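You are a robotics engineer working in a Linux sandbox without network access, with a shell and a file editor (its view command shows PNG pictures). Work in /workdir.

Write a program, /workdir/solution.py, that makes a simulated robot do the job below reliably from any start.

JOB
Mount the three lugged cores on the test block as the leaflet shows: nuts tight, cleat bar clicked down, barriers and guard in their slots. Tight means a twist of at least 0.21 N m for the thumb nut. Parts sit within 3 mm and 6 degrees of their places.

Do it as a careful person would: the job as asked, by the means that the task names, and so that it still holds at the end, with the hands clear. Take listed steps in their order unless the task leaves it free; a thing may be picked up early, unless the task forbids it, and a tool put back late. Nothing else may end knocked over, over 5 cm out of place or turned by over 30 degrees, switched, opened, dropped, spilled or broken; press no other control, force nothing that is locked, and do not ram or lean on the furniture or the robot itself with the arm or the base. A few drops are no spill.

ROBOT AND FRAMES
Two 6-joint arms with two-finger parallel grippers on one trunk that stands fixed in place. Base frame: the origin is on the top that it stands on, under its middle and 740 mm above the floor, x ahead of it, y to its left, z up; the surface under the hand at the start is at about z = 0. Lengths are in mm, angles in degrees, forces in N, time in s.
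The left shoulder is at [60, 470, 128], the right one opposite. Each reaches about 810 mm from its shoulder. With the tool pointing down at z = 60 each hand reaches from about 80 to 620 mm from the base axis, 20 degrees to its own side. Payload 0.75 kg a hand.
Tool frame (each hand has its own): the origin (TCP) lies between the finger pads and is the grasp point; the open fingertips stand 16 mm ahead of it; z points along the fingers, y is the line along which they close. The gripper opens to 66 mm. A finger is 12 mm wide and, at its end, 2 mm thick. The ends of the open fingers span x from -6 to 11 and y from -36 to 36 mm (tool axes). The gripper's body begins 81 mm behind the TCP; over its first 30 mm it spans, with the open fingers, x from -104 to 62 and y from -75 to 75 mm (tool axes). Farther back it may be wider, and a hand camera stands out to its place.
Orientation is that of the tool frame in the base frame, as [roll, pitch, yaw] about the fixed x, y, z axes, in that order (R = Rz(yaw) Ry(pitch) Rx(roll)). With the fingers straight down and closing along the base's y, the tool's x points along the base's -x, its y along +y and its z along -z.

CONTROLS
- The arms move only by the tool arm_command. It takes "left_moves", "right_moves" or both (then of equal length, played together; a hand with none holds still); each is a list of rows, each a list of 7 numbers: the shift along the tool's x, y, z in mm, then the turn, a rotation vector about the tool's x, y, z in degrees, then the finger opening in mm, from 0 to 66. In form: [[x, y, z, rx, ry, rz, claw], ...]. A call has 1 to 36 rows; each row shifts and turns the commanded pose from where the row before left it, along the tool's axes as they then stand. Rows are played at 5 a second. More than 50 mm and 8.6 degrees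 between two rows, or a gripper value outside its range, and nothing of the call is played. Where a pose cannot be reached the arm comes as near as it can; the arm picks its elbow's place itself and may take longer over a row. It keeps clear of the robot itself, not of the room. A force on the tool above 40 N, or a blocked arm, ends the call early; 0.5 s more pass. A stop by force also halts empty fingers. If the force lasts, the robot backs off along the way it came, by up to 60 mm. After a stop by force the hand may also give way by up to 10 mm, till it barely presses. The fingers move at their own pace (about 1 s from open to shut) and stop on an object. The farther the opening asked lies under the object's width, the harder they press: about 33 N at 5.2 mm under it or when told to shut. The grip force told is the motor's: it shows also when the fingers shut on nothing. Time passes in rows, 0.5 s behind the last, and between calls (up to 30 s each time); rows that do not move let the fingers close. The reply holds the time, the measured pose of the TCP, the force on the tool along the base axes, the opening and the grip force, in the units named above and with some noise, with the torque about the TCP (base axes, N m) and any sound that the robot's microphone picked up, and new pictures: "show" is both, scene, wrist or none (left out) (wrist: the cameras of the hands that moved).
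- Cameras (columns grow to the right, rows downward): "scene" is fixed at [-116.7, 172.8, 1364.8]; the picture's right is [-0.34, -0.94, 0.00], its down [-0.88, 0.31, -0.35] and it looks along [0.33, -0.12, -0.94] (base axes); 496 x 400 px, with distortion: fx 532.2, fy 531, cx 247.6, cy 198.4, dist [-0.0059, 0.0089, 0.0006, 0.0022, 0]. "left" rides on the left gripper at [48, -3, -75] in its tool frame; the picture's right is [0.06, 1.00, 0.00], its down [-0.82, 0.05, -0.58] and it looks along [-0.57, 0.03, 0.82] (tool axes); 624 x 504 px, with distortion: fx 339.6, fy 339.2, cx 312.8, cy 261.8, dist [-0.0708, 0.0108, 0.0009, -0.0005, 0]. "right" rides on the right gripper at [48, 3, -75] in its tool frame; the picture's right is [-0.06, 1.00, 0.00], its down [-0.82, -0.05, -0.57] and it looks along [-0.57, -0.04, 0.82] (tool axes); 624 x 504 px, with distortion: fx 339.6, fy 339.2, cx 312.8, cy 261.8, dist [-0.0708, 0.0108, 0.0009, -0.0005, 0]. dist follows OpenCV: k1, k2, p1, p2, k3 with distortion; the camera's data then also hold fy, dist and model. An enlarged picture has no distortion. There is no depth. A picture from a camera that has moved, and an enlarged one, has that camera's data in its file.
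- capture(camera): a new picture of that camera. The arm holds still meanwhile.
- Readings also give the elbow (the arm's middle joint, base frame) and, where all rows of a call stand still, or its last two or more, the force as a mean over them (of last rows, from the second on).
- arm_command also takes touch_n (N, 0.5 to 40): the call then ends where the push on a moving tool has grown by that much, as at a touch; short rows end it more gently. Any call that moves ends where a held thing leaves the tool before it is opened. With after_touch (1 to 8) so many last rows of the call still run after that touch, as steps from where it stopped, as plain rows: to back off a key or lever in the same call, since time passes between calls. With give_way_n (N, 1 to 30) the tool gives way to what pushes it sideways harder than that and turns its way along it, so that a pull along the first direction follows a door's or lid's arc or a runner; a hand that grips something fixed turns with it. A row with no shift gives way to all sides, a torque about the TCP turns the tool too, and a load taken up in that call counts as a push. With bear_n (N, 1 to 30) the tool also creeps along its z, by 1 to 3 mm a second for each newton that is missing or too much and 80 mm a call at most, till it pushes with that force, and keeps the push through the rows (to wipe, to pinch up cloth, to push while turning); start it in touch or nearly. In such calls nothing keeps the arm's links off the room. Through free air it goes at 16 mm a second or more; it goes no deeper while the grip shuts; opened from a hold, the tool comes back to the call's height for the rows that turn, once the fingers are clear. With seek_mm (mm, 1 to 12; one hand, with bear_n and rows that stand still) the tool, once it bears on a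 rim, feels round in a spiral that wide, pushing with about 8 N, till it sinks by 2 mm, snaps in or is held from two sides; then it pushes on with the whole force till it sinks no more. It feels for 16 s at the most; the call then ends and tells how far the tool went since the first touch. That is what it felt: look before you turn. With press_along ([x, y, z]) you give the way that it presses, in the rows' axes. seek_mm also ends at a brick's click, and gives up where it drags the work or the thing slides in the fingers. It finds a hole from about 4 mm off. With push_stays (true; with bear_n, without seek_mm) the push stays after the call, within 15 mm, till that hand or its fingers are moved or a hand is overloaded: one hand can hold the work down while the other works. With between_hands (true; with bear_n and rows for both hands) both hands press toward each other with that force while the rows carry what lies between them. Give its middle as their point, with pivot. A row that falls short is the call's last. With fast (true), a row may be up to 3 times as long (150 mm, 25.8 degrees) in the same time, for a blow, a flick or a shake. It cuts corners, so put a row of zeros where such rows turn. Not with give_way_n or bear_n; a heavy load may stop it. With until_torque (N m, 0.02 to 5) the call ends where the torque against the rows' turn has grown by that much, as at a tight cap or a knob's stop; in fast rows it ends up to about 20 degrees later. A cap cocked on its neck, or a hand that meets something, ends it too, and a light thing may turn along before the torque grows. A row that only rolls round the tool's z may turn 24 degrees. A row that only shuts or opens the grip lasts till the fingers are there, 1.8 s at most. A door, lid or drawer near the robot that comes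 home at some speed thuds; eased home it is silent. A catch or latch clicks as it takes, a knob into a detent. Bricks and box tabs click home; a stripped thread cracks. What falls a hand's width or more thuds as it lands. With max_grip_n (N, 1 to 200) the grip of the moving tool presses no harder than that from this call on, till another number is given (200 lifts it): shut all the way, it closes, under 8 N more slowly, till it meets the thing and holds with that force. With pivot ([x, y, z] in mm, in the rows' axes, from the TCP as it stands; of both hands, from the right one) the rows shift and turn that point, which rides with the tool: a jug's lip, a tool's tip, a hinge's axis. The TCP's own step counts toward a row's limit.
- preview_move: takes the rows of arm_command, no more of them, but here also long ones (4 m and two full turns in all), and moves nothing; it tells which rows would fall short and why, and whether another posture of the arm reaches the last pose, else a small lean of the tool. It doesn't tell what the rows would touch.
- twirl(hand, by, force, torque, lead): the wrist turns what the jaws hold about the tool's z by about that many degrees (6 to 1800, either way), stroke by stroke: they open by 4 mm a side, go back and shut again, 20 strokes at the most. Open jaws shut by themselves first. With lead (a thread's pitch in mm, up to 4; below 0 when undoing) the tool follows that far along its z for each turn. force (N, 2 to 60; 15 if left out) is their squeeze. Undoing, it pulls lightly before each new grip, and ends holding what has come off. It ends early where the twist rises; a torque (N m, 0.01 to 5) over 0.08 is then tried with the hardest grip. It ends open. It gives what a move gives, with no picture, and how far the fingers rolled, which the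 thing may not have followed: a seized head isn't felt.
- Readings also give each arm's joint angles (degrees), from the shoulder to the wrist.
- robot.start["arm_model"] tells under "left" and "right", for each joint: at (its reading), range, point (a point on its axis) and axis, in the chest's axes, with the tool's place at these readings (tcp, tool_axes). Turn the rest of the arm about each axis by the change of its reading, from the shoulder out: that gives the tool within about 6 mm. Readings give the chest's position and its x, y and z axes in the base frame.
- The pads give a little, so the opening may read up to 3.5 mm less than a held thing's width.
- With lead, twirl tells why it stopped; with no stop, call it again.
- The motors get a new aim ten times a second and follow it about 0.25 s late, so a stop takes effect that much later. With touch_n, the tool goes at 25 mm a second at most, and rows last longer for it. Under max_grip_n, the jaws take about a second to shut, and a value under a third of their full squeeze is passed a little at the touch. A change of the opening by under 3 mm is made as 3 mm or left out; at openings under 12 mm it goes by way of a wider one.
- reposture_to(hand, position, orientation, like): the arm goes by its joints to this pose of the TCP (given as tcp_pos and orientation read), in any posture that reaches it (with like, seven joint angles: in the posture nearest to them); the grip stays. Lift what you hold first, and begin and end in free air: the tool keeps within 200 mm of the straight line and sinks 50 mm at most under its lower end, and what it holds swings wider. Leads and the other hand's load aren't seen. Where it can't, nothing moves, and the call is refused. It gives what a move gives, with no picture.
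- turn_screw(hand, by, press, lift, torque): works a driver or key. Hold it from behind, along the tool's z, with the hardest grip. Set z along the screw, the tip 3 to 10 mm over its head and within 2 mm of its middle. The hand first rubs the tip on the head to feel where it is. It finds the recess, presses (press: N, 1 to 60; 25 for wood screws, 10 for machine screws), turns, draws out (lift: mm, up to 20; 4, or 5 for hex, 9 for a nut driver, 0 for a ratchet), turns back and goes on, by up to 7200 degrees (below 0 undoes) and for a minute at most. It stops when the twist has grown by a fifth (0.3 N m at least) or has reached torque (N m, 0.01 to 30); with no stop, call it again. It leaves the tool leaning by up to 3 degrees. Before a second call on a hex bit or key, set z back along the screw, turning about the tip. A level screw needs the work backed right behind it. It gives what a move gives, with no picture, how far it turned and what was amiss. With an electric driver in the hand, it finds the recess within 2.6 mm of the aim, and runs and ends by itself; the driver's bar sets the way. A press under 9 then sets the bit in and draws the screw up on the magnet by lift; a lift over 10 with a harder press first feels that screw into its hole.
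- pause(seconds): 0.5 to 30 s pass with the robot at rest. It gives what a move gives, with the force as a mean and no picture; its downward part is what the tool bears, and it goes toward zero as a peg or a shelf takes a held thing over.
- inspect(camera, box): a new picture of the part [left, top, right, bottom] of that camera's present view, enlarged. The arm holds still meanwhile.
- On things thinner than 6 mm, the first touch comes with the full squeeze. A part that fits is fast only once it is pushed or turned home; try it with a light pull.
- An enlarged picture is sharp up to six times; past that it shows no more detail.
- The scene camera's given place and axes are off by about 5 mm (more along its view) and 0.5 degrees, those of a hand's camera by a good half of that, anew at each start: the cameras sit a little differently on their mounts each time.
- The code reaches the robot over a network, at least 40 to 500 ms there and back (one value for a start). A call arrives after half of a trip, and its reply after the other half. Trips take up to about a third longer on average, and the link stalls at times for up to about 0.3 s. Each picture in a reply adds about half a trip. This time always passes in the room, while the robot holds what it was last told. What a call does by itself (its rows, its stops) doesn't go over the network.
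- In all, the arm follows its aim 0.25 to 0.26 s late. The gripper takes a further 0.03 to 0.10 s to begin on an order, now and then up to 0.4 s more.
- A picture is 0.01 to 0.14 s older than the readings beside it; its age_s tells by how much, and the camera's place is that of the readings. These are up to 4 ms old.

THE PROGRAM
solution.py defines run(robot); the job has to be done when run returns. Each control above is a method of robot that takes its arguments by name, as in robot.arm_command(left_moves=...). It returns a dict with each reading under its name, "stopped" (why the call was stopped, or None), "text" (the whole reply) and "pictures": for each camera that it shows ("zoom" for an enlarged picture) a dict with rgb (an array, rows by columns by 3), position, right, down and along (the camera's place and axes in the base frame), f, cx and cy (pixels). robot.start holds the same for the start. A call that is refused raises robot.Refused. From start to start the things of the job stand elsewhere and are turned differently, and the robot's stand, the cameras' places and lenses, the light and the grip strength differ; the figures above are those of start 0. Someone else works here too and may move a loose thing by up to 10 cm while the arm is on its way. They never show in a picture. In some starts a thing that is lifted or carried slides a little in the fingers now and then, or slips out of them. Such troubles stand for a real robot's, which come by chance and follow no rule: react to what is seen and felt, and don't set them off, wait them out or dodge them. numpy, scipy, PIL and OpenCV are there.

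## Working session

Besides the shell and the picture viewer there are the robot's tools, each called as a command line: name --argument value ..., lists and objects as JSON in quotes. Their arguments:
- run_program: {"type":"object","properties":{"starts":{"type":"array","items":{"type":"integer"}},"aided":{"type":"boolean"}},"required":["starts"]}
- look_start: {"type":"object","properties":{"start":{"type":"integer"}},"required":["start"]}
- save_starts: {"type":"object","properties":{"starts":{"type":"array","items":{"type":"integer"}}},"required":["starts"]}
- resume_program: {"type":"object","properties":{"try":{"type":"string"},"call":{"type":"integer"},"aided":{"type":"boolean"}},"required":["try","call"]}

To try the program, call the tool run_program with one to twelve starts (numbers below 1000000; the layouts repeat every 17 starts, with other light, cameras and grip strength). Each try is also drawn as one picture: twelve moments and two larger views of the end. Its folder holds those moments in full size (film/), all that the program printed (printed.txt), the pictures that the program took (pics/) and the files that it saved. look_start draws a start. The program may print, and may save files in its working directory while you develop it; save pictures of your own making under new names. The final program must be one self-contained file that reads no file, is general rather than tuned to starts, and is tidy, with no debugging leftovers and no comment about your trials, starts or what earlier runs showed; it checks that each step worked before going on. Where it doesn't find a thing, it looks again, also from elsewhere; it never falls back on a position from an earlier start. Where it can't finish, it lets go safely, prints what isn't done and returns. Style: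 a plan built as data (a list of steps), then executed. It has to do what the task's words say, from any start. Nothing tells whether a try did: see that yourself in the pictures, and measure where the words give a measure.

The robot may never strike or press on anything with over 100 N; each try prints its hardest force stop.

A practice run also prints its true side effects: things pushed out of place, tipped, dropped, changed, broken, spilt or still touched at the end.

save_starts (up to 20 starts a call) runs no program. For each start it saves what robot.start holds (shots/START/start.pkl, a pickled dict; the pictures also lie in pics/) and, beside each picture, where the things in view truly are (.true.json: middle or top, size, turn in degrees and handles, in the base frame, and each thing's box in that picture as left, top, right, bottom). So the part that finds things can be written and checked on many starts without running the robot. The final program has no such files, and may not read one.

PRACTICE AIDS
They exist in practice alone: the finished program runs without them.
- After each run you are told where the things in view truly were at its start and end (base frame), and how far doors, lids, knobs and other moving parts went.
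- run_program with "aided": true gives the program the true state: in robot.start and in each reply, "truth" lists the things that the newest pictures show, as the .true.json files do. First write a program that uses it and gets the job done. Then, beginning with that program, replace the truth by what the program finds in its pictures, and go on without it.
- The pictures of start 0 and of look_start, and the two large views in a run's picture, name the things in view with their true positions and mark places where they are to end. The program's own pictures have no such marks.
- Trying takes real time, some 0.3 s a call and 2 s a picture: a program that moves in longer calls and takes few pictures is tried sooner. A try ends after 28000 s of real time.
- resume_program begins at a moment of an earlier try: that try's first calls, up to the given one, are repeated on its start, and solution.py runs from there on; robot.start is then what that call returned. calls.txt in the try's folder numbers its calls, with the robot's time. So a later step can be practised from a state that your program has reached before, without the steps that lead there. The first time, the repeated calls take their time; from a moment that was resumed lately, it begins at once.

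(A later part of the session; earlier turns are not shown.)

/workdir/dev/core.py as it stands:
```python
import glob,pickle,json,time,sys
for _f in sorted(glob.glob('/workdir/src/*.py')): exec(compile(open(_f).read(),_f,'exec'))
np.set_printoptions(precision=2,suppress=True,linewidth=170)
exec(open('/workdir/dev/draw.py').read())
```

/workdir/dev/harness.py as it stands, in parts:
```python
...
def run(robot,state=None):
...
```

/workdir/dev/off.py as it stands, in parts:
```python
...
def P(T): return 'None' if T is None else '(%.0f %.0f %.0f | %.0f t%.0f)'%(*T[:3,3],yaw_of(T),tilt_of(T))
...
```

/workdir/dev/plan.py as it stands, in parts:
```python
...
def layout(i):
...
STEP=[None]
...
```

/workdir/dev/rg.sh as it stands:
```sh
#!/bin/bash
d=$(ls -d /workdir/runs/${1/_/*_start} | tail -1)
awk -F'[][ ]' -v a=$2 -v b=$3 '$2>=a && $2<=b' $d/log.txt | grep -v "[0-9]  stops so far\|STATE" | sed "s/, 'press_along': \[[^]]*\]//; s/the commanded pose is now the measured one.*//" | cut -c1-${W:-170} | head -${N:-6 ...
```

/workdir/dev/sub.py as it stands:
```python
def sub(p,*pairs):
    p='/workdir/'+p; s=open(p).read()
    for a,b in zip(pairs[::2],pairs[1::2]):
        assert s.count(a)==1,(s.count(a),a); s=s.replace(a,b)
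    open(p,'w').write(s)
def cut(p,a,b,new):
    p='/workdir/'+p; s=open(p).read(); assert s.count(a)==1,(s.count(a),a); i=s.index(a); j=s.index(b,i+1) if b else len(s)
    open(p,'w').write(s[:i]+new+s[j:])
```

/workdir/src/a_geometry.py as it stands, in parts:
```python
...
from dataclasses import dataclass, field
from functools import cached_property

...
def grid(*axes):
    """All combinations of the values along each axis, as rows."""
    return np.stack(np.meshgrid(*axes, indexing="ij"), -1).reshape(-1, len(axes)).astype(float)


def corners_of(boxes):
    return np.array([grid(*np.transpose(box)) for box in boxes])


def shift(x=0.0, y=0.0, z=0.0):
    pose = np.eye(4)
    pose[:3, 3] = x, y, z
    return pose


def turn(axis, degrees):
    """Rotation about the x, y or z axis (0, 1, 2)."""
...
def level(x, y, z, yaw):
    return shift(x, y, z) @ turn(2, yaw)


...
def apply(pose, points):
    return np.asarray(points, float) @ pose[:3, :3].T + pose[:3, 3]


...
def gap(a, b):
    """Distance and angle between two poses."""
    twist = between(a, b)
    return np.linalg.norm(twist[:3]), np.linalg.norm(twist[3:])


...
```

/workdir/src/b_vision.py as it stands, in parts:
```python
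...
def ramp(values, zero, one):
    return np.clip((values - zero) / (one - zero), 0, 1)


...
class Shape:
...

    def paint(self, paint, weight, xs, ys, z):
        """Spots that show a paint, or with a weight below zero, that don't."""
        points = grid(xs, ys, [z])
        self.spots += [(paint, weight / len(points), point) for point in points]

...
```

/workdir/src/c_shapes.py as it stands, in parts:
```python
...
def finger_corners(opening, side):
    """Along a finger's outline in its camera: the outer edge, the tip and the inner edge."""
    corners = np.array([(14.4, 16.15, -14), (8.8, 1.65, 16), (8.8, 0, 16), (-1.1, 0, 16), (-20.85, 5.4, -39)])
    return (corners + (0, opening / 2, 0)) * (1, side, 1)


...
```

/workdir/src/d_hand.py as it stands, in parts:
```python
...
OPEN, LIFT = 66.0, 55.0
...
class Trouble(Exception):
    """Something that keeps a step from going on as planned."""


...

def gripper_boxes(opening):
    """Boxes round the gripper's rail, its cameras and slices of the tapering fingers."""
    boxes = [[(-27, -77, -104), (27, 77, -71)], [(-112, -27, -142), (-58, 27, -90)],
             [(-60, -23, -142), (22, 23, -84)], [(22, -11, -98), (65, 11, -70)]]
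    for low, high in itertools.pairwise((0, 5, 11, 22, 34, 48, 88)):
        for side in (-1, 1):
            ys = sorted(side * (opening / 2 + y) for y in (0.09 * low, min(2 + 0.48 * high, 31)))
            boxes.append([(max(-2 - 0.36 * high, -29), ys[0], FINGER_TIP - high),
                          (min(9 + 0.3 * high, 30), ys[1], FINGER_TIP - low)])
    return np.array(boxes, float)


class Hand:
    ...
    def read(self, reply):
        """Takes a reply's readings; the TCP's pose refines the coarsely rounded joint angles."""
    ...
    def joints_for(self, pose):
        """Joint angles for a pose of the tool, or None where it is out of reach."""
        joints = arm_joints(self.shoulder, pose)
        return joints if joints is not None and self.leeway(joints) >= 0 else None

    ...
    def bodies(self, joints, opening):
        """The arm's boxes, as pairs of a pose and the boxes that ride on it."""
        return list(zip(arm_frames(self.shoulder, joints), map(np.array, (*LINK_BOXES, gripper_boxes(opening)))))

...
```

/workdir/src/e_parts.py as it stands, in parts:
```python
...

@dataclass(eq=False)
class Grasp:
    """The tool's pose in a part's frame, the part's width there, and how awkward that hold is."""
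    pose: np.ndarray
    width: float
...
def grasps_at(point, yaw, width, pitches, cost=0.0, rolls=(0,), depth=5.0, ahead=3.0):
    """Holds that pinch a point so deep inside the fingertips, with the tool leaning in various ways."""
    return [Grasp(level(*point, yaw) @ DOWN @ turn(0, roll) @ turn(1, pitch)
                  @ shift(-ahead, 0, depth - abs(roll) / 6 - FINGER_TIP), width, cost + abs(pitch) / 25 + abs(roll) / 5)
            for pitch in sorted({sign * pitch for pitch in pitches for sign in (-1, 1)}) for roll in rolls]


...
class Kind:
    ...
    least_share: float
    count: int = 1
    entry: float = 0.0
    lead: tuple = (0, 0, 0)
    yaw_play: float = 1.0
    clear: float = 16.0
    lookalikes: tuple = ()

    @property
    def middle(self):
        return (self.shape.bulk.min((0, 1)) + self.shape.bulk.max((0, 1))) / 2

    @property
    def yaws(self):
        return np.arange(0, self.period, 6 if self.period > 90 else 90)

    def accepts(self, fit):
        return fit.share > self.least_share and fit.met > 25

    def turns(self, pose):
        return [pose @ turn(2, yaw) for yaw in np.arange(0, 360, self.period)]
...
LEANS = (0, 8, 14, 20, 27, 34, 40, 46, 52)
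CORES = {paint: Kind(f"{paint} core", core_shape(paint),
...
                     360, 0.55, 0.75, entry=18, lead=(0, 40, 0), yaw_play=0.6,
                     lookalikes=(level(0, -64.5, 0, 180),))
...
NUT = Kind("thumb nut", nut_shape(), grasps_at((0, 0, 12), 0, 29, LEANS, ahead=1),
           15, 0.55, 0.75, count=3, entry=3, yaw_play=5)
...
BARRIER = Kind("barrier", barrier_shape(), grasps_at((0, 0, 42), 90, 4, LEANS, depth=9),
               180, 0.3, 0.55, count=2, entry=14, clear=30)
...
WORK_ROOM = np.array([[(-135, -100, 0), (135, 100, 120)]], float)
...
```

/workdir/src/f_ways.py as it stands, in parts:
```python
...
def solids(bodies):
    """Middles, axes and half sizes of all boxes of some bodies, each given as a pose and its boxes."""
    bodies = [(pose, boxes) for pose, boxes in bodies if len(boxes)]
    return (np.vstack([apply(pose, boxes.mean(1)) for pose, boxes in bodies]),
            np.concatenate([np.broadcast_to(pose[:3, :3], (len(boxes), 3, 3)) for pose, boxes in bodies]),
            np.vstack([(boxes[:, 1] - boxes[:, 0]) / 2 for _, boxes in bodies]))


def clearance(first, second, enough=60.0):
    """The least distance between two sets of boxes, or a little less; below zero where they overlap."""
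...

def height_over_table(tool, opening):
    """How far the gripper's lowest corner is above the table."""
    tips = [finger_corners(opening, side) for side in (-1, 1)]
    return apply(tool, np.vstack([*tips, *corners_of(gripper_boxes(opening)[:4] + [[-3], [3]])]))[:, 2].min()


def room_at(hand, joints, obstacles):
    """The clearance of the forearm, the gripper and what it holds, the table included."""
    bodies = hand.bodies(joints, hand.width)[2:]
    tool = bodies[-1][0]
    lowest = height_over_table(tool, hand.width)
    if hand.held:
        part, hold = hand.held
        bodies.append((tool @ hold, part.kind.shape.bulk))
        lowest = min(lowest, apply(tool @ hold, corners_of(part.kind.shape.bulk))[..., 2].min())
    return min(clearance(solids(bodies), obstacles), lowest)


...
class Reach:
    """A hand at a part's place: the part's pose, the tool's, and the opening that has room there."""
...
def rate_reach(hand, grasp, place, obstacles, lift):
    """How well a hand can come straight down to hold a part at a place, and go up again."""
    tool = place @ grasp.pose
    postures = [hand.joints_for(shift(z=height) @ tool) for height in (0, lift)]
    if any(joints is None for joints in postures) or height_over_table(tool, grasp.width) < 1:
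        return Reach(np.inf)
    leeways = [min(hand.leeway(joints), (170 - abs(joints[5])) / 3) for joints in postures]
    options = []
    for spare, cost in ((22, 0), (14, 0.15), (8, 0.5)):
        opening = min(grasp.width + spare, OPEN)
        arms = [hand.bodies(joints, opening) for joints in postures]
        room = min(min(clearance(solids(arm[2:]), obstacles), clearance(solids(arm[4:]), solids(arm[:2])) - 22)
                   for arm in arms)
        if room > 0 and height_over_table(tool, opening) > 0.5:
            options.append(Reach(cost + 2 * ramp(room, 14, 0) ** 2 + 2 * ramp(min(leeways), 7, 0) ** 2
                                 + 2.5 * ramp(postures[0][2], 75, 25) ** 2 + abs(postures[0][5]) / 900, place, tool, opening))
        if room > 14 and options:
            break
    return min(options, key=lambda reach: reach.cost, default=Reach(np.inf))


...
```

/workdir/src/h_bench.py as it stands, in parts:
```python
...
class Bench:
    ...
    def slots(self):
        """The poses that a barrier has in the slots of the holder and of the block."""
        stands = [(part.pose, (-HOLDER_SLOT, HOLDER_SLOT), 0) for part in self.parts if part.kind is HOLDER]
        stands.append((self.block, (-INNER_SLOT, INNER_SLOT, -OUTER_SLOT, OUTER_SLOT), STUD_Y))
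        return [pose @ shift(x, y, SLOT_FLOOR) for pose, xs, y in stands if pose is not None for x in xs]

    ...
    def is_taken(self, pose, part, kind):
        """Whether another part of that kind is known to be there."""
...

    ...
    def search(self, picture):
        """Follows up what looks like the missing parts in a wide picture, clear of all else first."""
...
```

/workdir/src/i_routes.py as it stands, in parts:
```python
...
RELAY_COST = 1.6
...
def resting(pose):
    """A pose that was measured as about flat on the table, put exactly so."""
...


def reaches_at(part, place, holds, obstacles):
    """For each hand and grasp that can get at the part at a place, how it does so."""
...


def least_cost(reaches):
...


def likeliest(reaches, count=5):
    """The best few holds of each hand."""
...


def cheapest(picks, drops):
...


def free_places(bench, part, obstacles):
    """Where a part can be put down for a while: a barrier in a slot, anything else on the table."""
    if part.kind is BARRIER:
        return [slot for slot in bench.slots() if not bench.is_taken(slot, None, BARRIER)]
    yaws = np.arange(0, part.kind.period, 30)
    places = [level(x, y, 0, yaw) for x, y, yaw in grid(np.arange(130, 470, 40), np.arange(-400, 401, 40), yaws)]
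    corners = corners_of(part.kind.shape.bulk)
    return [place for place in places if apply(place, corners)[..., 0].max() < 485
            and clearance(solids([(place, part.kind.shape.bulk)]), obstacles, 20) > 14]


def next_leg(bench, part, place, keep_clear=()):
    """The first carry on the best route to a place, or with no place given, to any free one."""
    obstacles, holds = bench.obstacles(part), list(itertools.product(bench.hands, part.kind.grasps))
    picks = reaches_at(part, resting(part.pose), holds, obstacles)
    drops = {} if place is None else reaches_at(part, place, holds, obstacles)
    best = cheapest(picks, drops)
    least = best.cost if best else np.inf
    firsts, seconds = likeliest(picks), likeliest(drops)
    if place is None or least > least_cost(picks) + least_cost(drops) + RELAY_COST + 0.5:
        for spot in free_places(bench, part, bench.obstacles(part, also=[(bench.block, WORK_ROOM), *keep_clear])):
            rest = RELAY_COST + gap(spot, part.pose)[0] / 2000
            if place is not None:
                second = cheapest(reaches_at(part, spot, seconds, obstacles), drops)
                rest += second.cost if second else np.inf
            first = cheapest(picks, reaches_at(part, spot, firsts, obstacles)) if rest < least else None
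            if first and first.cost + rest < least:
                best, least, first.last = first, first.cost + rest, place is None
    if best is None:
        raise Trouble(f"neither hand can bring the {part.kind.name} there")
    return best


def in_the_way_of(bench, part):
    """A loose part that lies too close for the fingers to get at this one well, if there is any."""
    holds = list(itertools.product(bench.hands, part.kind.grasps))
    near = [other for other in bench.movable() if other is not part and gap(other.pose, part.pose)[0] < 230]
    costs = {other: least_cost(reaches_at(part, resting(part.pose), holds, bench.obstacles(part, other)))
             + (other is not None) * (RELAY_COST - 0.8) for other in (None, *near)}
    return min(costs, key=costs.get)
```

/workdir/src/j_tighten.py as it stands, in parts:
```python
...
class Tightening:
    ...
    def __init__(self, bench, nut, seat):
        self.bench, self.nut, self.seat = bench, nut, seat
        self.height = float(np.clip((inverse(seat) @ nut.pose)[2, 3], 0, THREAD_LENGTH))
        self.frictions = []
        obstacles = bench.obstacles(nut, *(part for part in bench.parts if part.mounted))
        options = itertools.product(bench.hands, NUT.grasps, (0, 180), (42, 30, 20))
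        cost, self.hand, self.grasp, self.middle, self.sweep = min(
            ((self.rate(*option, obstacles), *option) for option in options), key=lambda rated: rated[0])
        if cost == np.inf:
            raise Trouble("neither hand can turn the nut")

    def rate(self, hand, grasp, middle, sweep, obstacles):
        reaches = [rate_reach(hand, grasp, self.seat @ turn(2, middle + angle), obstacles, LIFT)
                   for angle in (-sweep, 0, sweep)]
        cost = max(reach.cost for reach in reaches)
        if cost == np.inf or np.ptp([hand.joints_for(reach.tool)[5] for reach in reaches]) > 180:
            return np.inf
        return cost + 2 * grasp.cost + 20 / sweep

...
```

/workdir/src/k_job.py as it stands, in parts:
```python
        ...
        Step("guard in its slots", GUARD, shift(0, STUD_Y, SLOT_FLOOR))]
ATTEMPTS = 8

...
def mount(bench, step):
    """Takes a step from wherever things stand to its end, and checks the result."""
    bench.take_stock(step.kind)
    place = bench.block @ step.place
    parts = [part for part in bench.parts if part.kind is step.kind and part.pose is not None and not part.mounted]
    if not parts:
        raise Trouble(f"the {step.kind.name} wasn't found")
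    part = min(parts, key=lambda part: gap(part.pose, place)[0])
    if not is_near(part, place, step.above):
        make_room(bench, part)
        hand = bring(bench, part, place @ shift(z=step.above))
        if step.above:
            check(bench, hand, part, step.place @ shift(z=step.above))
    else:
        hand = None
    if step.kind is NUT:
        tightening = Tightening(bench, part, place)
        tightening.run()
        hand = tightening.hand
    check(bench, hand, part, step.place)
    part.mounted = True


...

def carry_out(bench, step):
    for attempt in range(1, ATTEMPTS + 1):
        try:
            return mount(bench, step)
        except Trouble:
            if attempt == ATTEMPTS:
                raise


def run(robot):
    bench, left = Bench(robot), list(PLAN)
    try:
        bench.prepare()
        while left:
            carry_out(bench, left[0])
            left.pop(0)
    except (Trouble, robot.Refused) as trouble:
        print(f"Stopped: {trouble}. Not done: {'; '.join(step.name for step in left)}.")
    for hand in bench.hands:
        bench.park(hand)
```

View /workdir/v/a.png

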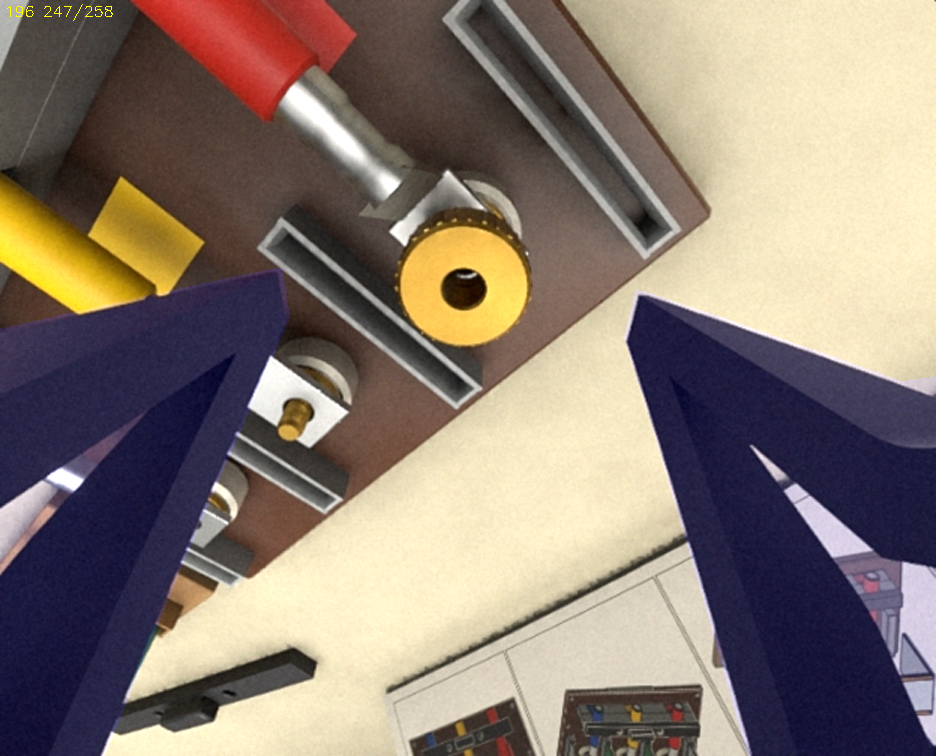

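```bash
cd /workdir; python3 - <<'E'
exec(open('/workdir/dev/sub.py').read())
sub('src/a_geometry.py','from functools import cached_property','from functools import cache, cached_property')
sub('src/d_hand.py','def gripper_boxes(opening):','@cache\ndef gripper_boxes(opening):',
 'gripper_boxes(opening)))))','gripper_boxes(round(opening))))))')
cut('src/f_ways.py','def height_over_table','def room_at','''@cache
def gripper_corners(opening):
    fingers = [finger_corners(opening, side) for side in (-1, 1)]
    return np.vstack([*fingers, *corners_of(gripper_boxes(opening)[:4] + [[-3], [3]])])


def height_over_table(tool, opening):
    """How far the gripper's lowest corner is above the table."""
    return apply(tool, gripper_corners(round(opening)))[:, 2].min()


''')
sub('src/f_ways.py','''    postures = [hand.joints_for(shift(z=height) @ tool) for height in (0, lift)]
    if any(joints is None for joints in postures) or height_over_table(tool, grasp.width) < 1:
        return Reach(np.inf)
''','''    if height_over_table(tool, grasp.width) < 1:
        return Reach(np.inf)
    postures = [hand.joints_for(shift(z=height) @ tool) for height in (0, lift)]
    if any(joints is None for joints in postures):
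        return Reach(np.inf)
''')
sub('src/e_parts.py','''                     grasps_at((0, -2, 9), 90, 18, LEANS, rolls=(0, -12, 12))
                     + grasps_at((0, -2, 9), -90, 18, LEANS, cost=2.5, rolls=(0, -12, 12)),
''','''                     [grasp for y, yaw, cost in ((-2, 90, 0), (-2, -90, 2.5), (-32, 90, ROUGH), (-32, -90, ROUGH))
                      for grasp in grasps_at((0, y, 9), yaw, 18, LEANS, cost, rolls=(0, -12, 12))],
''','cost + abs(pitch) / 25 + abs(roll) / 5)','cost + abs(pitch) / 25 + ROUGH * bool(roll))',
'''@dataclass(eq=False)
class Grasp:
    """The tool's pose in a part's frame, the part's width there, and how awkward that hold is."""
''','''ROUGH = 5.0


@dataclass(eq=False)
class Grasp:
    """The tool's pose in a part's frame, the part's width there, and how awkward that hold is.

    One that costs ROUGH or more will do to move a part about, but not to fit it.
    """
''')
cut('src/i_routes.py','def free_places','def in_the_way_of','''def free_places(bench, part, obstacles):
    """Where a part can be put down for a while, nearest first: a barrier in a slot, all else on the table."""
    if part.kind is BARRIER:
        return [slot for slot in bench.slots() if not bench.is_taken(slot, None, BARRIER)]
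    bulk, yaws = part.kind.shape.bulk, np.arange(0, part.kind.period, 30)
    places = [level(x, y, 0, yaw) for x, y, yaw in grid(np.arange(130, 470, 40), np.arange(-400, 401, 40), yaws)]
    return (place for place in sorted(places, key=lambda place: np.linalg.norm((place - part.pose)[:2, 3]))
            if apply(place, corners_of(bulk))[..., 0].max() < 485
            and clearance(solids([(place, bulk)]), obstacles, 20) > 14)


def next_leg(bench, part, place, keep_clear=()):
    """The first carry on the best route to a place, or with no place given, to any free one."""
    obstacles, holds = bench.obstacles(part), list(itertools.product(bench.hands, part.kind.grasps))
    picks = reaches_at(part, resting(part.pose), holds, obstacles)
    drops = {} if place is None else reaches_at(part, place, [h for h in holds if h[1].cost < ROUGH], obstacles)
    best = cheapest(picks, drops)
    least, firsts, seconds = best.cost if best else np.inf, likeliest(picks), likeliest(drops)
    bound = sum(min((reach.cost + grasp.cost / 2 for (_, grasp), reach in reaches.items()), default=np.inf)
                for reaches in ([picks] if place is None else [picks, drops]))
    for spot in free_places(bench, part, bench.obstacles(part, also=[(bench.block, WORK_ROOM), *keep_clear])):
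        rest = RELAY_COST + gap(spot, part.pose)[0] / 1000
        if least <= bound + rest + 0.3:
            break
        if place is not None:
            second = cheapest(reaches_at(part, spot, seconds, obstacles), drops)
            rest += second.cost if second else np.inf
        first = cheapest(picks, reaches_at(part, spot, firsts, obstacles)) if rest < least else None
        if first and first.cost + rest < least:
            best, least, first.last = first, first.cost + rest, place is None
    if best is None:
        raise Trouble(f"neither hand can bring the {part.kind.name} there")
    return best


''')
sub('src/j_tighten.py','''        options = itertools.product(bench.hands, NUT.grasps, (0, 180), (42, 30, 20))
''','''        options = itertools.product(bench.hands, NUT.grasps, range(0, 360, 15), (42, 30, 20))
''','''        reaches = [rate_reach(hand, grasp, self.seat @ turn(2, middle + angle), obstacles, LIFT)
                   for angle in (-sweep, 0, sweep)]
''','''        if abs(middle % 180 - 90) + sweep > 72:
            return np.inf
        reaches = [rate_reach(hand, grasp, self.seat @ turn(2, middle + angle), obstacles, LIFT)
                   for angle in (-sweep, 0, sweep)]
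''','return cost + 2 * grasp.cost + 20 / sweep','return cost + 2 * grasp.cost + 20 / sweep + abs(middle % 180 - 90) / 100')
E
time OMP_NUM_THREADS=1 python3 dev/plan.py 2>&1 | tail -30 | head -c 8000
```

```text
0 42s |gua!L:8(0.6) L:0(0.1) |gua!L:8(0.5) L:8(1.3) |L:27>(1.1) L:20(3.3) |R:27(2.3) TL:0/42 |R:14(1.0) TL:0/42 |R:0(0.1) TR:0/42 |R:0(0.3) |R:27(2.8) |R:0(1.5) |L:14(0.9)
1 27s |L:20(0.9) |L:0(0.1) |L:0(0.5) |L:0(0.3) TL:0/42 |R:14(1.0) TL:0/42 |R:0(0.2) TR:0/42 |R:8(0.9) |R:27(4.7) |R:0(1.7) |L:0(0.1)
2 34s |L:8(0.7) |L:0(0.1) |L:0(0.6) |L:20(1.9) TL:0/42 |R:27(1.5) TL:0/42 |R:0(0.4) TR:0/42 |R:8(0.7) |R:40(5.5) |R:14(2.3) |L:8(0.6)
3 21s |R:0(0.3) |R:8(0.6) |R:8(1.8) |R:14(0.9) TR:14/30 |L:40(3.3) TR:20/30 |L:20(0.9) TL:20/30 |L:0(0.1) |L:27(2.9) |L:34(2.9) |R:40(3.7)
4 28s |L:0(0.2) |gua!L:0(0.2) L:0(0.3) |R:14(1.8) |L:14(0.9) TL:0/42 |R:8(0.7) TL:0/42 |R:8(0.5) TR:0/42 |R:0(0.2) |R:27(2.8) |R:0(1.5) |L:14(0.9)
5 57s |L:0(0.2) |L:0(0.1) |L:0(1.5) |L:40(2.2) TL:0/42 |R:0>(0.3) L:14(0.9) TL:0/42 |R:20(1.6) TL:0/42 |L:0(0.1) |L:14(4.1) |R:0>(0.1) L:14(4.1) |L:0(0.1)
6 31s |R:27(2.7) |L:0>(0.1) R:8(1.3) |L:0>(0.2) R:8(1.3) |R:8(0.5) TR:0/42 |R:0(0.0) TR:0/42 |R:8(0.4) TR:0/42 |R:0(2.3) |R:0(1.3) |R:0(1.2) |L:40(1.9)
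7 39s |L:0(0.3) |L:0>(6.2) L:0(0.1) |L:0(3.0) |L:20(0.9) TL:0/42 |L:46(2.4) TL:0/42 |R:20(1.1) TL:0/42 |R:20(1.4) |R:8>(1.9) L:8(3.4) |R:34(3.8) |L:0(0.1)
8 33s |L:0(0.1) |L:0(0.3) |L:20(3.5) |L:0(1.3) TL:0/42 |R:8(0.8) TL:0/42 |R:0(0.1) TR:0/42 |R:8(0.6) |R:27(2.8) |R:0(1.5) |L:14(0.9)
9 35s |R:20(4.3) |L:8(0.8) |L:14(3.1) |L:14(1.0) TL:0/42 |R:8(0.7) TL:0/42 |R:27(1.2) TR:0/42 |R:0(0.2) |R:20(2.8) |R:0(1.4) |L:14(0.8)
10 28s |L:8(0.6) |L:8>(2.4) R:0(0.5) |L:0>(0.2) R:8(2.0) |R:27(4.5) TR:0/42 |R:46(3.6) TR:0/42 |R:40(4.6) TR:0/42 |R:14(0.9) |R:0(1.3) |R:0(1.2) |L:27(1.4)
11 32s |L:0(0.1) |L:0(0.1) |L:20(3.1) |L:40(2.2) TL:0/42 |R:34(2.5) TL:0/42 |R:20(1.1) TL:0/42 |R:20(1.3) |R:8>(1.9) L:14(3.5) |R:27(3.6) |L:0(0.1)
12 57s |L:8(0.5) |L:0(0.2) |L:0(1.0) |L:40(3.1) TL:0/42 |R:27(1.4) TL:0/42 |R:0(0.4) TR:0/42 |R:8(0.7) |R:40(4.7) |R:14(2.2) |L:0(0.4)
13 32s |L:0(0.3) |L:20(2.8) |L:20(4.3) |L:0(0.1) TL:0/42 |R:14(0.8) TL:0/42 |R:0(0.1) TR:0/42 |R:0(0.2) |R:27(2.9) |R:0(1.6) |L:14(0.9)
14 40s |L:20(1.9) |L:0(0.7) |L:0(0.1) |L:40(2.1) TL:0/42 |R:0>(0.0) L:0(0.3) TL:0/42 |R:34(2.0) TL:0/42 |R:34(1.9) |L:27(2.6) |L:34(3.7) |L:0(0.1)
15 37s |L:20(2.5) |L:0(0.4) |L:14>(1.9) R:20(2.7) |R:20(1.8) TL:0/42 |R:8(0.6) TR:0/42 |R:0(0.0) TR:0/42 |R:0(0.1) |R:20(2.6) |R:0(1.4) |L:14(1.0)
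16 30s |L:0(1.0) |R:36r>(8.3) R:8(0.5) |L:0>(0.2) R:8(1.3) |R:0(0.4) TR:0/42 |R:8(0.5) TR:0/42 |R:0(0.1) TR:0/42 |R:0(0.1) |R:0(1.3) |R:0(1.2) |L:40(2.1)
real	5m14.763s
user	9m58.513s
sys	0m0.164s
```

```bash
cd /workdir; python3 - <<'E'
exec(open('/workdir/dev/sub.py').read())
sub('src/i_routes.py','''            and clearance(solids([(place, bulk)]), obstacles, 20) > 14)''','''            and clearance(solids([(place, bulk)]), obstacles) > 8 + 0.4 * bulk[..., 2].max())''')
cut('src/k_job.py','def carry_out','def run(robot)','''def carry_out(bench, step):
    """Tries a step until it is done, or until the same trouble has come up too often."""
    troubles = []
    while True:
        try:
            return mount(bench, step)
        except Trouble as trouble:
            troubles.append(str(trouble))
            if len(troubles) == ATTEMPTS or troubles.count(str(trouble)) == trouble.patience:
                raise


''')
sub('src/d_hand.py','''    """Something that keeps a step from going on as planned."""
''','''    """Something that keeps a step from going on as planned, and how often it is worth putting up with."""

    def __init__(self, text, patience=6):
        super().__init__(text)
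        self.patience = patience
''')
sub('src/k_job.py','''wasn't found")''','''wasn't found", patience=2)''','ATTEMPTS = 8','ATTEMPTS = 10')
sub('src/i_routes.py','''{part.kind.name} there")''','''{part.kind.name} there", patience=2)''')
sub('src/j_tighten.py','''can turn the nut")''','''can turn the nut", patience=2)''')
E
echo "exec(open('/workdir/dev/harness.py').read())" > solution.py; OMP_NUM_THREADS=1 python3 dev/plan.py 0 4 2>&1 | tail -30 | head -c 8000
```

```text
0 4s |gua!L:0(0.4) L:0(0.1) |gua!L:0(0.2) L:8(1.3) |<<neither hand can bring the guard there>>
4 25s |L:0(0.2) |gua!L:0(0.2) L:0(0.3) |R:14(1.8) |L:14(0.9) TL:0/42 |R:8(0.7) TL:0/42 |R:8(0.5) TR:0/42 |R:0(0.2) |R:27(2.8) |R:0(1.5) |L:14(0.9)
```

```bash
cd /workdir; python3 - <<'E'
exec(open('/workdir/dev/sub.py').read())
cut('src/i_routes.py','def free_places','def next_leg','''def free_places(bench, part, obstacles):
    """Costs and places for putting a part down for a while: a barrier in a slot, all else on the table."""
    if part.kind is BARRIER:
        return [(0, slot) for slot in bench.slots() if not bench.is_taken(slot, None, BARRIER)]
    bulk, yaws, places = part.kind.shape.bulk, np.arange(0, part.kind.period, 30), []
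    for x, y, yaw in grid(np.arange(130, 470, 40), np.arange(-520, 521, 40), yaws):
        place = level(x, y, 0, yaw)
        if np.all(abs(apply(place, corners_of(bulk))[..., :2]) < (485, 560)):
            room = clearance(solids([(place, bulk)]), obstacles, 90)
            if room > 12:
                crowded = ramp(room, 25 + 0.6 * bulk[..., 2].max(), 12)
                places.append((gap(place, part.pose)[0] / 1000 + 1.5 * crowded, place))
    return sorted(places, key=lambda item: item[0])


''')
sub('src/i_routes.py','''    for spot in free_places(bench, part, bench.obstacles(part, also=[(bench.block, WORK_ROOM), *keep_clear])):
        rest = RELAY_COST + gap(spot, part.pose)[0] / 1000
''','''    if least <= bound + RELAY_COST + 0.3:
        firsts = []
    taken = bench.obstacles(part, also=[(bench.block, WORK_ROOM), *keep_clear])
    for rest, spot in free_places(bench, part, taken) if firsts else ():
        rest += RELAY_COST
''')
E
OMP_NUM_THREADS=1 python3 dev/plan.py 0 4 2>&1 | tail -30 | head -c 8000
```

```text
0 40s |gua!L:0(0.4) L:0(0.1) |gua!L:0(0.2) L:8(1.3) |gua!L:8(0.5) L:20(3.2) |R:27(2.3) TL:0/42 |R:14(1.0) TL:0/42 |R:0(0.1) TR:0/42 |R:0(0.3) |R:27(2.8) |R:0(1.5) |L:14(1.0)
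4 31s |L:0(0.2) |gua!L:8(0.5) L:0(0.3) |R:14(1.8) |L:14(0.9) TL:0/42 |R:8(0.7) TL:0/42 |R:8(0.5) TR:0/42 |R:0(0.2) |R:27(2.8) |R:0(1.5) |L:14(0.9)
```

```bash
cd /workdir; cat > /tmp/t1.py <<'E'
import sys; sys.argv=['x']; __name__='m'
exec(open('/workdir/dev/plan.py').read())
b=layout(0)
for step in PLAN[:3]:
    STEP[0]=step; part=[p for p in b.parts if p.kind is step.kind][0]
    holds = list(itertools.product(b.hands, part.kind.grasps)); g=b.parts[0]
    print(step.name,P(part.pose),'guard',P(g.pose),[least_cost(reaches_at(part, resting(part.pose), holds, b.obstacles(part, o))) for o in (None,g)],clearance(solids([(g.pose, g.kind.shape.bulk)]), solids([(b.block, WORK_ROOM)])))
    mount(b,step)
print(P(g.pose))
E
python3 /tmp/t1.py
```

```text
red core on its stud (351 230 0 | -73 t0) guard (326 19 0 | -170 t0) [np.float64(0.06265260423432041), np.float64(0.06265260423432041)] -56.0
yellow core on its stud (132 240 0 | -168 t0) guard (170 200 0 | -120 t0) [inf, np.float64(0.7498170481008393)] 47.84243761978237
blue core on its stud (364 359 0 | -110 t0) guard (330 360 0 | -90 t0) [inf, np.float64(6.505951103339552e-05)] 60.0
(130 240 0 | 0 t0)
```

```bash
cd /workdir; python3 - <<'E'
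exec(open('/workdir/dev/sub.py').read())
sub('src/b_vision.py','''    def paint(self, paint, weight''','''    @property
    def outer_box(self):
        return np.array([[self.bulk.min((0, 1)), self.bulk.max((0, 1))]])

    def paint(self, paint, weight''')
sub('src/e_parts.py','return (self.shape.bulk.min((0, 1)) + self.shape.bulk.max((0, 1))) / 2','return self.shape.outer_box[0].mean(0)')
sub('src/i_routes.py','bulk, yaws, places = part.kind.shape.bulk,','bulk, yaws, places = part.kind.shape.outer_box,')
E
OMP_NUM_THREADS=1 python3 dev/plan.py 0 4 2>&1 | tail -30 | head -c 8000
```

```text
0 29s |gua!L:0(0.3) L:0(0.1) |L:8(1.3) |L:20(3.6) |R:27(2.3) TL:0/42 |R:14(1.0) TL:0/42 |R:0(0.1) TR:0/42 |R:0(0.3) |R:27(2.8) |R:0(1.5) |L:14(0.9)
4 35s |L:0(0.2) |gua!L:8(0.5) L:0(0.3) |R:14(1.8) |L:14(0.9) TL:0/42 |R:8(0.7) TL:0/42 |R:8(0.5) TR:0/42 |R:0(0.2) |R:27(2.8) |R:0(1.5) |L:14(0.9)
```

run_program --starts '[20,27,23,33]'

```text
start 20: the program ran to its end; ended at 1790 s after 770 calls; force stops 0; side effects: none; picture: runs/036_start20/film.png
truly, at the start (base frame, mm): lugged core middle [388.0, -152.0, 9.0], turned -145.0 degrees; lugged core middle [235.0, -220.0, 9.0], turned 60.0 degrees; lugged core middle [226.0, -390.0, 9.0], turned -2.0 degrees; phase barrier middle [66.0, 258.0, 42.0], turned 87.0 degrees; phase barrier middle [70.0, 318.0, 42.0], turned 87.0 degrees; terminal guard middle [15.0, -216.0, 47.0], turned 92.0 degrees; thumb nut middle [320.0, -25.0, 9.0], turned -76.0 degrees; thumb nut middle [27.0, 117.0, 9.0], turned -46.0 degrees; thumb nut middle [354.0, 378.0, 9.0], turned -34.0 degrees; cleat bar middle [420.0, 206.0, 12.0], turned -91.0 degrees; slotted plywood holder middle [68.0, 288.0, 13.0], turned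 87.0 degrees
truly, at the end (base frame, mm): lugged core middle [193.0, -1.0, 41.0], turned 90.0 degrees; lugged core middle [192.0, 75.0, 41.0], turned 90.0 degrees; lugged core middle [193.0, -74.0, 41.0], turned 90.0 degrees; phase barrier middle [131.0, -38.0, 42.0], turned 90.0 degrees; phase barrier middle [130.0, 37.0, 42.0], turned 90.0 degrees; terminal guard middle [130.0, 0.0, 59.0], turned 90.0 degrees; thumb nut middle [130.0, -75.0, 45.0], turned -99.0 degrees; thumb nut middle [130.0, 0.0, 45.0], turned -84.0 degrees; thumb nut middle [130.0, 75.0, 45.0], turned -20.0 degrees; cleat bar middle [235.0, 0.0, 63.0], turned -90.0 degrees; slotted plywood holder middle [68.0, 288.0, 13.0], turned 87.0 degrees

start 27: the program ran to its end; ended at 762 s after 370 calls; force stops 0; side effects: none; picture: runs/036_start27/film.png
truly, at the start (base frame, mm): lugged core middle [252.0, 126.0, 9.0], turned -53.0 degrees; lugged core middle [116.0, 271.0, 9.0], turned 40.0 degrees; lugged core middle [251.0, 280.0, 9.0], turned -5.0 degrees; phase barrier middle [276.0, -302.0, 42.0], turned -85.0 degrees; phase barrier middle [281.0, -361.0, 42.0], turned -85.0 degrees; terminal guard middle [408.0, 197.0, 47.0], turned -108.0 degrees; thumb nut middle [78.0, -46.0, 9.0], turned 147.0 degrees; thumb nut middle [34.0, -331.0, 9.0], turned -93.0 degrees; thumb nut middle [10.0, -115.0, 9.0], turned 70.0 degrees; cleat bar middle [386.0, -501.0, 12.0], turned 134.0 degrees; leaflet middle [518.0, -183.0, 133.0], turned -83.0 degrees; slotted plywood holder middle [278.0, -331.0, 13.0], turned -85.0 degrees
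truly, at the end (base frame, mm): lugged core middle [207.0, -99.0, 41.0], turned -90.0 degrees; lugged core middle [123.0, 146.0, 9.0], turned 6.0 degrees; lugged core middle [208.0, -26.0, 41.0], turned -90.0 degrees; phase barrier middle [276.0, -302.0, 42.0], turned -85.0 degrees; phase barrier middle [281.0, -361.0, 42.0], turned -85.0 degrees; terminal guard middle [408.0, 197.0, 47.0], turned -108.0 degrees; thumb nut middle [78.0, -46.0, 9.0], turned 147.0 degrees; thumb nut middle [34.0, -331.0, 9.0], turned -93.0 degrees; thumb nut middle [10.0, -115.0, 9.0], turned 70.0 degrees; cleat bar middle [386.0, -501.0, 12.0], turned 134.0 degrees; slotted plywood holder middle [278.0, -331.0, 13.0], turned -85.0 degrees; leaflet middle [518.0, -183.0, 133.0], turned -83.0 degrees
Stopped: the blue core wasn't found. Not done: blue core on its stud; thumb nut tight on the red core; thumb nut tight on the yellow core; thumb nut tight on the blue core; cleat bar clicked down; barrier between red and yellow; barrier between yellow and blue; guard in its slots.

start 23: the program ran to its end; ended at 1594 s after 672 calls; force stops 0; side effects: none; picture: runs/036_start23/film.png
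truly, at the start (base frame, mm): lugged core middle [117.0, -71.0, 9.0], turned -160.0 degrees; lugged core middle [287.0, 130.0, 9.0], turned -113.0 degrees; lugged core middle [141.0, 217.0, 9.0], turned -141.0 degrees; phase barrier middle [393.0, -321.0, 42.0], turned -93.0 degrees; phase barrier middle [389.0, -380.0, 42.0], turned -93.0 degrees; terminal guard middle [485.0, 112.0, 47.0], turned 96.0 degrees; thumb nut middle [118.0, -270.0, 9.0], turned -132.0 degrees; thumb nut middle [244.0, -332.0, 9.0], turned -119.0 degrees; thumb nut middle [490.0, -160.0, 9.0], turned 18.0 degrees; cleat bar middle [336.0, -243.0, 12.0], turned 1.0 degrees; slotted plywood holder middle [391.0, -350.0, 13.0], turned -93.0 degrees
truly, at the end (base frame, mm): lugged core middle [306.0, -100.0, 41.0], turned -90.0 degrees; lugged core middle [307.0, -174.0, 41.0], turned -90.0 degrees; lugged core middle [307.0, -25.0, 41.0], turned -90.0 degrees; phase barrier middle [393.0, -321.0, 42.0], turned -93.0 degrees; phase barrier middle [389.0, -380.0, 42.0], turned -93.0 degrees; terminal guard middle [485.0, 112.0, 47.0], turned 96.0 degrees; thumb nut middle [220.0, -180.0, 15.0], turned 58.0 degrees; thumb nut middle [370.0, -100.0, 45.0], turned -157.0 degrees; thumb nut middle [370.0, -25.0, 45.0], turned -24.0 degrees; cleat bar middle [336.0, -243.0, 12.0], turned 1.0 degrees; slotted plywood holder middle [391.0, -350.0, 13.0], turned -93.0 degrees
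Stopped: the thumb nut wasn't found. Not done: thumb nut tight on the blue core; cleat bar clicked down; barrier between red and yellow; barrier between yellow and blue; guard in its slots.

start 33: the program ran to its end; ended at 2139 s after 780 calls; force stops 0; side effects: none; picture: runs/036_start33/film.png
truly, at the start (base frame, mm): lugged core middle [325.0, 160.0, 9.0], turned 130.0 degrees; lugged core middle [80.0, -73.0, 9.0], turned -173.0 degrees; lugged core middle [296.0, 312.0, 9.0], turned -76.0 degrees; phase barrier middle [300.0, -307.0, 42.0], turned -99.0 degrees; phase barrier middle [291.0, -367.0, 42.0], turned -99.0 degrees; terminal guard middle [441.0, 237.0, 47.0], turned 90.0 degrees; thumb nut middle [467.0, -145.0, 9.0], turned 28.0 degrees; thumb nut middle [146.0, -329.0, 9.0], turned -71.0 degrees; thumb nut middle [570.0, -342.0, 9.0], turned -105.0 degrees; cleat bar middle [472.0, -294.0, 12.0], turned 76.0 degrees; slotted plywood holder middle [296.0, -337.0, 13.0], turned -99.0 degrees; leaflet middle [653.0, -97.0, 133.0], turned -90.0 degrees
truly, at the end (base frame, mm): lugged core middle [306.0, -100.0, 41.0], turned -90.0 degrees; lugged core middle [307.0, -175.0, 41.0], turned -90.0 degrees; lugged core middle [308.0, -25.0, 41.0], turned -90.0 degrees; phase barrier middle [370.0, -62.0, 42.0], turned -90.0 degrees; phase barrier middle [369.0, -137.0, 42.0], turned -90.0 degrees; terminal guard middle [371.0, -100.0, 59.0], turned 90.0 degrees; thumb nut middle [370.0, -25.0, 45.0], turned 40.0 degrees; thumb nut middle [370.0, -175.0, 45.0], turned -161.0 degrees; thumb nut middle [370.0, -100.0, 45.0], turned -23.0 degrees; cleat bar middle [265.0, -100.0, 63.0], turned 90.0 degrees;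 slotted plywood holder middle [295.0, -337.0, 13.0], turned -99.0 degrees
```

```bash
cd /workdir; python3 dev/sm.py 036 900
```

```text
036_start20 |red@29 R+ |yell@122 R+ |blue@163 R+ |nut@196 R+ T |nut@328 L+ <363:the thumb nut doesn't sit in its place> |nut@363 R+ T |nut@505 L+ T |clea@631 L+ |barr@668 L+ |barr@700 L+ |guar@730 R+
036_start23 |red@31 L+ |yell@91 R+ |blue@122 Lr+ R+ |nut@186 R+ T |nut@290 R+ T |nut@390 R [STOP407] <407:the thumb nut slipped out of the fingers> |nut@409 R <447:the thumb nut is no longer where it was> |nut@448 <540:the thumb nut wasn't found> |nut@540 R <574:the thumb nut is no longer where it was> |nut@575 <671:the thumb nut wasn't found>
036_start27 |red@30 L+ |yell@89 Lr+ R [STOP133] <133:the yellow core slipped out of the fingers> |yell@135 R+ |blue@173 Lr [STOP189] <189:the blue core slipped out of the fingers> |blue@191 <280:the blue core wasn't found> |blue@280 <369:the blue core wasn't found>
036_start33 |red@31 L+ |yell@89 R+ |blue@125 Rr+ R+ |nut@182 R+ T |nut@285 R+ T |nut@382 R+ T |clea@495 R+ |barr@530 R------+ <644:the barrier doesn't go into its place> |barr@644 R+ |barr@674 R---+ |guar@747 L+
```

```bash
cd /workdir; for a in "036_27 118 136" "036_27 178 192" "036_23 398 410" "034_0 705 716"; do echo "== $a"; W=330 dev/rg.sh $a | grep -v "part (\|spot\|settled"; done 2>&1 | head -c 7000; grep -n "slipped" runs/033_start5/log.txt | head -2
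```

```text
== 036_27 118 136
[119 270]  lowered 0.4 True F [0.1, -3.3, 5.5]
[120 270]  hold (1.4 -0.1 -0.7 -0.3 -4.4 -0.1) 72 77 w 17.0
[120 270]    block  72 77 part off (-0.5 -0.0 -0.1 0.3 -0.0 0.1)
[120 270]  GO_IN True (-0.5 -0.0 -0.1 0.3 -0.0 0.1) F [0.1, -3.3, 5.5]
[122 274] PICK yellow core right grasp (0.0 5.7 17.4 112.2 -112.2 26.9) cost 1.6 0.6 open 40 40 (250.5 160.0 0.0 | -179.9 t0.0) -> (210.3 -99.8 32.0 | -89.9 t0.0) 
[131 295]  lowered -1.1 True F [-1.8, -3.7, 4.0]
[133 299]   arm_command right [248.0, 151.6, 30.4]  7 STOP stopped in row 7 (right hand): the held thing left the tool; 
[133 299] TROUBLE in pick_up : the yellow core slipped out of the fingers
[135 303] STEP yellow core on its stud
== 036_27 178 192
[184 397]  lowered -0.3 True F [0.2, -2.2, 4.3]
[188 403]  hold (0.1 -0.1 -0.7 -0.2 -0.2 0.4) 64 76 w 17.0
[189 408]   arm_command left [159.9, 171.3, 89.0]  34 STOP stopped in row 21 (left hand): the held thing left the tool; 
[189 408] TROUBLE in move : the blue core slipped out of the fingers
[191 413] STEP blue core on its stud
== 036_23 398 410
[402 1033]  lowered -0.2 True F [1.6, 1.3, 3.7]
[406 1038]  hold (-1.1 0.0 -0.4 0.4 -0.4 -0.3) 47 48 w 28.0
[407 1041]   arm_command right [231.4, -196.0, 113.1]  18 STOP stopped in row 9 (right hand): the held thing left the tool; 
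[407 1041] TROUBLE in move : the thumb nut slipped out of the fingers
[409 1046] STEP thumb nut tight on the blue core
== 034_0 705 716
[709 1754]  lowered 0.8 True F [2.4, -1.9, 4.9]
[713 1760]  hold (1.6 0.3 2.8 -0.2 -0.0 -0.1) 74 74 w 15.4
[714 1763]   arm_command left [340.0, 397.5, 196.2]  25 STOP stopped in row 5 (left hand): the held thing left the tool; 
[714 1763] TROUBLE in move : the guard slipped out of the fingers
[716 1768] STEP guard in its slots
149:[315 899] TROUBLE in move : the thumb nut slipped out of the fingers
```

```bash
cd /workdir; cat > dev/slides.py <<'E'
import glob,re,sys,numpy as np
for d in sorted(glob.glob('/workdir/runs/0*_start*')):
    if d.split('/')[-1]<sys.argv[1]: continue
    try: L=open(d+'/log.txt').read().split('\n')
    except: continue
    out=[];n=0;last=None
    for l in L:
        if ' PICK ' in l: name=l.split('PICK ')[1][:7].strip(); last=None; n+=1
        m=re.search(r'^\[(\d+) \d+\]  hold \((.*?)\) (\d+) (\d+)',l)
        if m:
            v=np.array(m.group(2).split(),float); dv=v-(0 if last is None else last)
            if np.linalg.norm(dv[:3])>(2.6 if last is None else 1.5) or np.linalg.norm(dv[3:])>3: out.append('%s#%d@%s%s[x%.1f z%.1f p%.0f]'%(name,n,m.group(1),'f' if last is None else '',dv[0],dv[2],dv[4]))
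            last=v
        if 'slipped' in l: out.append(f'{name}#{n} OUT')
    if n>2: print(d.split('/')[-1],n,' '.join(out)[:400])
E
python3 dev/slides.py 023
```

```text
023_start1 11 
023_start8 15 
025_start8 4 
033_start1 10 
033_start2 9 
033_start5 15 thumb n#8 OUT
033_start8 11 
034_start0 13 guard l#1@70f[x-0.4 z-2.6 p0] thumb n#9@466[x-2.4 z0.2 p0] cleat b#10@562[x0.2 z1.9 p0] cleat b#10@575[x0.6 z4.4 p1] guard l#13@713f[x1.6 z2.8 p-0] guard l#13 OUT
034_start10 6 blue co#6@218f[x1.0 z-3.3 p-0]
034_start11 13 barrier#11@688f[x0.4 z-3.1 p0] barrier#11@690[x0.7 z2.6 p7] barrier#11@705[x0.8 z3.2 p1] barrier#13@974f[x2.4 z-4.7 p1] barrier#13@998[x1.2 z1.0 p9] barrier#13@1013[x-4.4 z-2.4 p1]
034_start3 4 yellow#2@105f[x-0.3 z-2.9 p-0] blue co#3@139f[x0.0 z-2.6 p-0] thumb n#4@172f[x1.0 z-5.3 p-0]
034_start9 10 yellow#2@109f[x-1.0 z-2.6 p-0] thumb n#6@391f[x-1.4 z-2.6 p-1] barrier#8@533f[x-0.8 z-4.6 p0] barrier#9@583f[x-3.3 z-4.1 p0] guard l#10@623[x1.0 z4.8 p0]
036_start20 11 yellow#2@147[x1.5 z0.9 p-3] thumb n#4@216f[x-0.8 z-6.3 p-1] thumb n#5@346[x-1.3 z1.0 p1] thumb n#7@519f[x-1.5 z-3.6 p-1] guard r#11@750[x-2.1 z2.4 p0]
036_start23 9 thumb n#5@200f[x-2.5 z-4.1 p-1] thumb n#7 OUT
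036_start27 5 red cor#1@71f[x2.5 z-1.1 p-1] yellow#2@106f[x1.1 z-2.4 p-1] yellow#2@108[x0.3 z1.7 p-4] yellow#3 OUT blue co#5 OUT
036_start33 12 thumb n#6@299f[x-0.8 z-2.9 p-1] barrier#9@555[x-2.7 z5.2 p-9] barrier#9@569[x1.1 z0.4 p11] barrier#9@572[x-1.8 z-1.0 p-6] barrier#9@584[x2.8 z-2.7 p-4] barrier#11@694[x-1.8 z2.3 p-2]
```

```bash
cd /workdir; grep "spot blue" runs/036_start27/log.txt | sed -n '2,5p' | cut -c1-200; grep "spot thumb" runs/036_start23/log.txt | awk -F'[][ ]' '$2>407 && $2<450' | cut -c1-200 | head -8;  grep "spot guard" runs/034_start0/log.txt | awk -F'[][ ]' '$2>714 && $2<745' | cut -c1-200 | head; ls runs/034_start0/p | sort -n | awk -F. '$1>714 && $1<745' | tr '\n' ' '
```

```text
[195 424] spot blue core (124.0 148.0 0.0 | -175.0 t0.0) -> None [(83, 116), (83, 116), (70, 114), (14, 116), (39, 114)]
[197 426] spot blue core (117.3 212.0 0.0 | 8.0 t0.0) -> (124.2 143.6 -2.9 | -173.2 t0.2) [(64, 119), (64, 119), (72, 72), (36, 108), (31, 90)]
[199 429] spot blue core (124.2 143.6 -2.9 | -173.2 t0.2) -> None [(85, 116), (85, 116), (70, 114), (41, 104), (34, 114)]
[207 449] spot blue core (128.0 144.0 0.0 | -171.0 t0.0) -> None [(84, 116), (85, 116), (70, 114), (24, 116), (40, 114)]
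[413 1055] spot thumb nut (386.7 -102.7 0.0 | 0.0 t0.0) -> None [(0, 24), (5, 5)]
[415 1058] spot thumb nut (388.0 -25.3 0.0 | -1.0 t0.0) -> None [(0, 25), (6, 6)]
[417 1062] spot thumb nut (224.0 -177.3 0.0 | -1.0 t0.0) -> None [(46, 64), (46, 63)]
[419 1065] spot thumb nut (258.7 -100.0 0.0 | -1.0 t0.0) -> None [(2, 5), (1, 5), (0, 0)]
[421 1067] spot thumb nut (316.0 -98.7 0.0 | 2.0 t0.0) -> None [(2, 15)]
[431 1089] spot thumb nut (552.0 -80.0 0.0 | -4.0 t0.0) -> None [(6, 66)]
[437 1111] spot thumb nut (312.0 -97.3 0.0 | 2.0 t0.0) -> None [(3, 8), (3, 7)]
[439 1114] spot thumb nut (229.3 -184.0 0.0 | -2.0 t0.0) -> None [(44, 62), (45, 62)]
720.pkl 722.pkl 724.pkl 726.pkl 728.pkl 730.pkl 733.pkl 735.pkl 737.pkl 739.pkl 741.pkl 743.pkl 
```

```bash
cd /workdir/dev; python3 show.py 036_27 195 197 036_23 417 439 034_0 720 722 n=3 z=0.85 && echo ok
```

```text
ok
```

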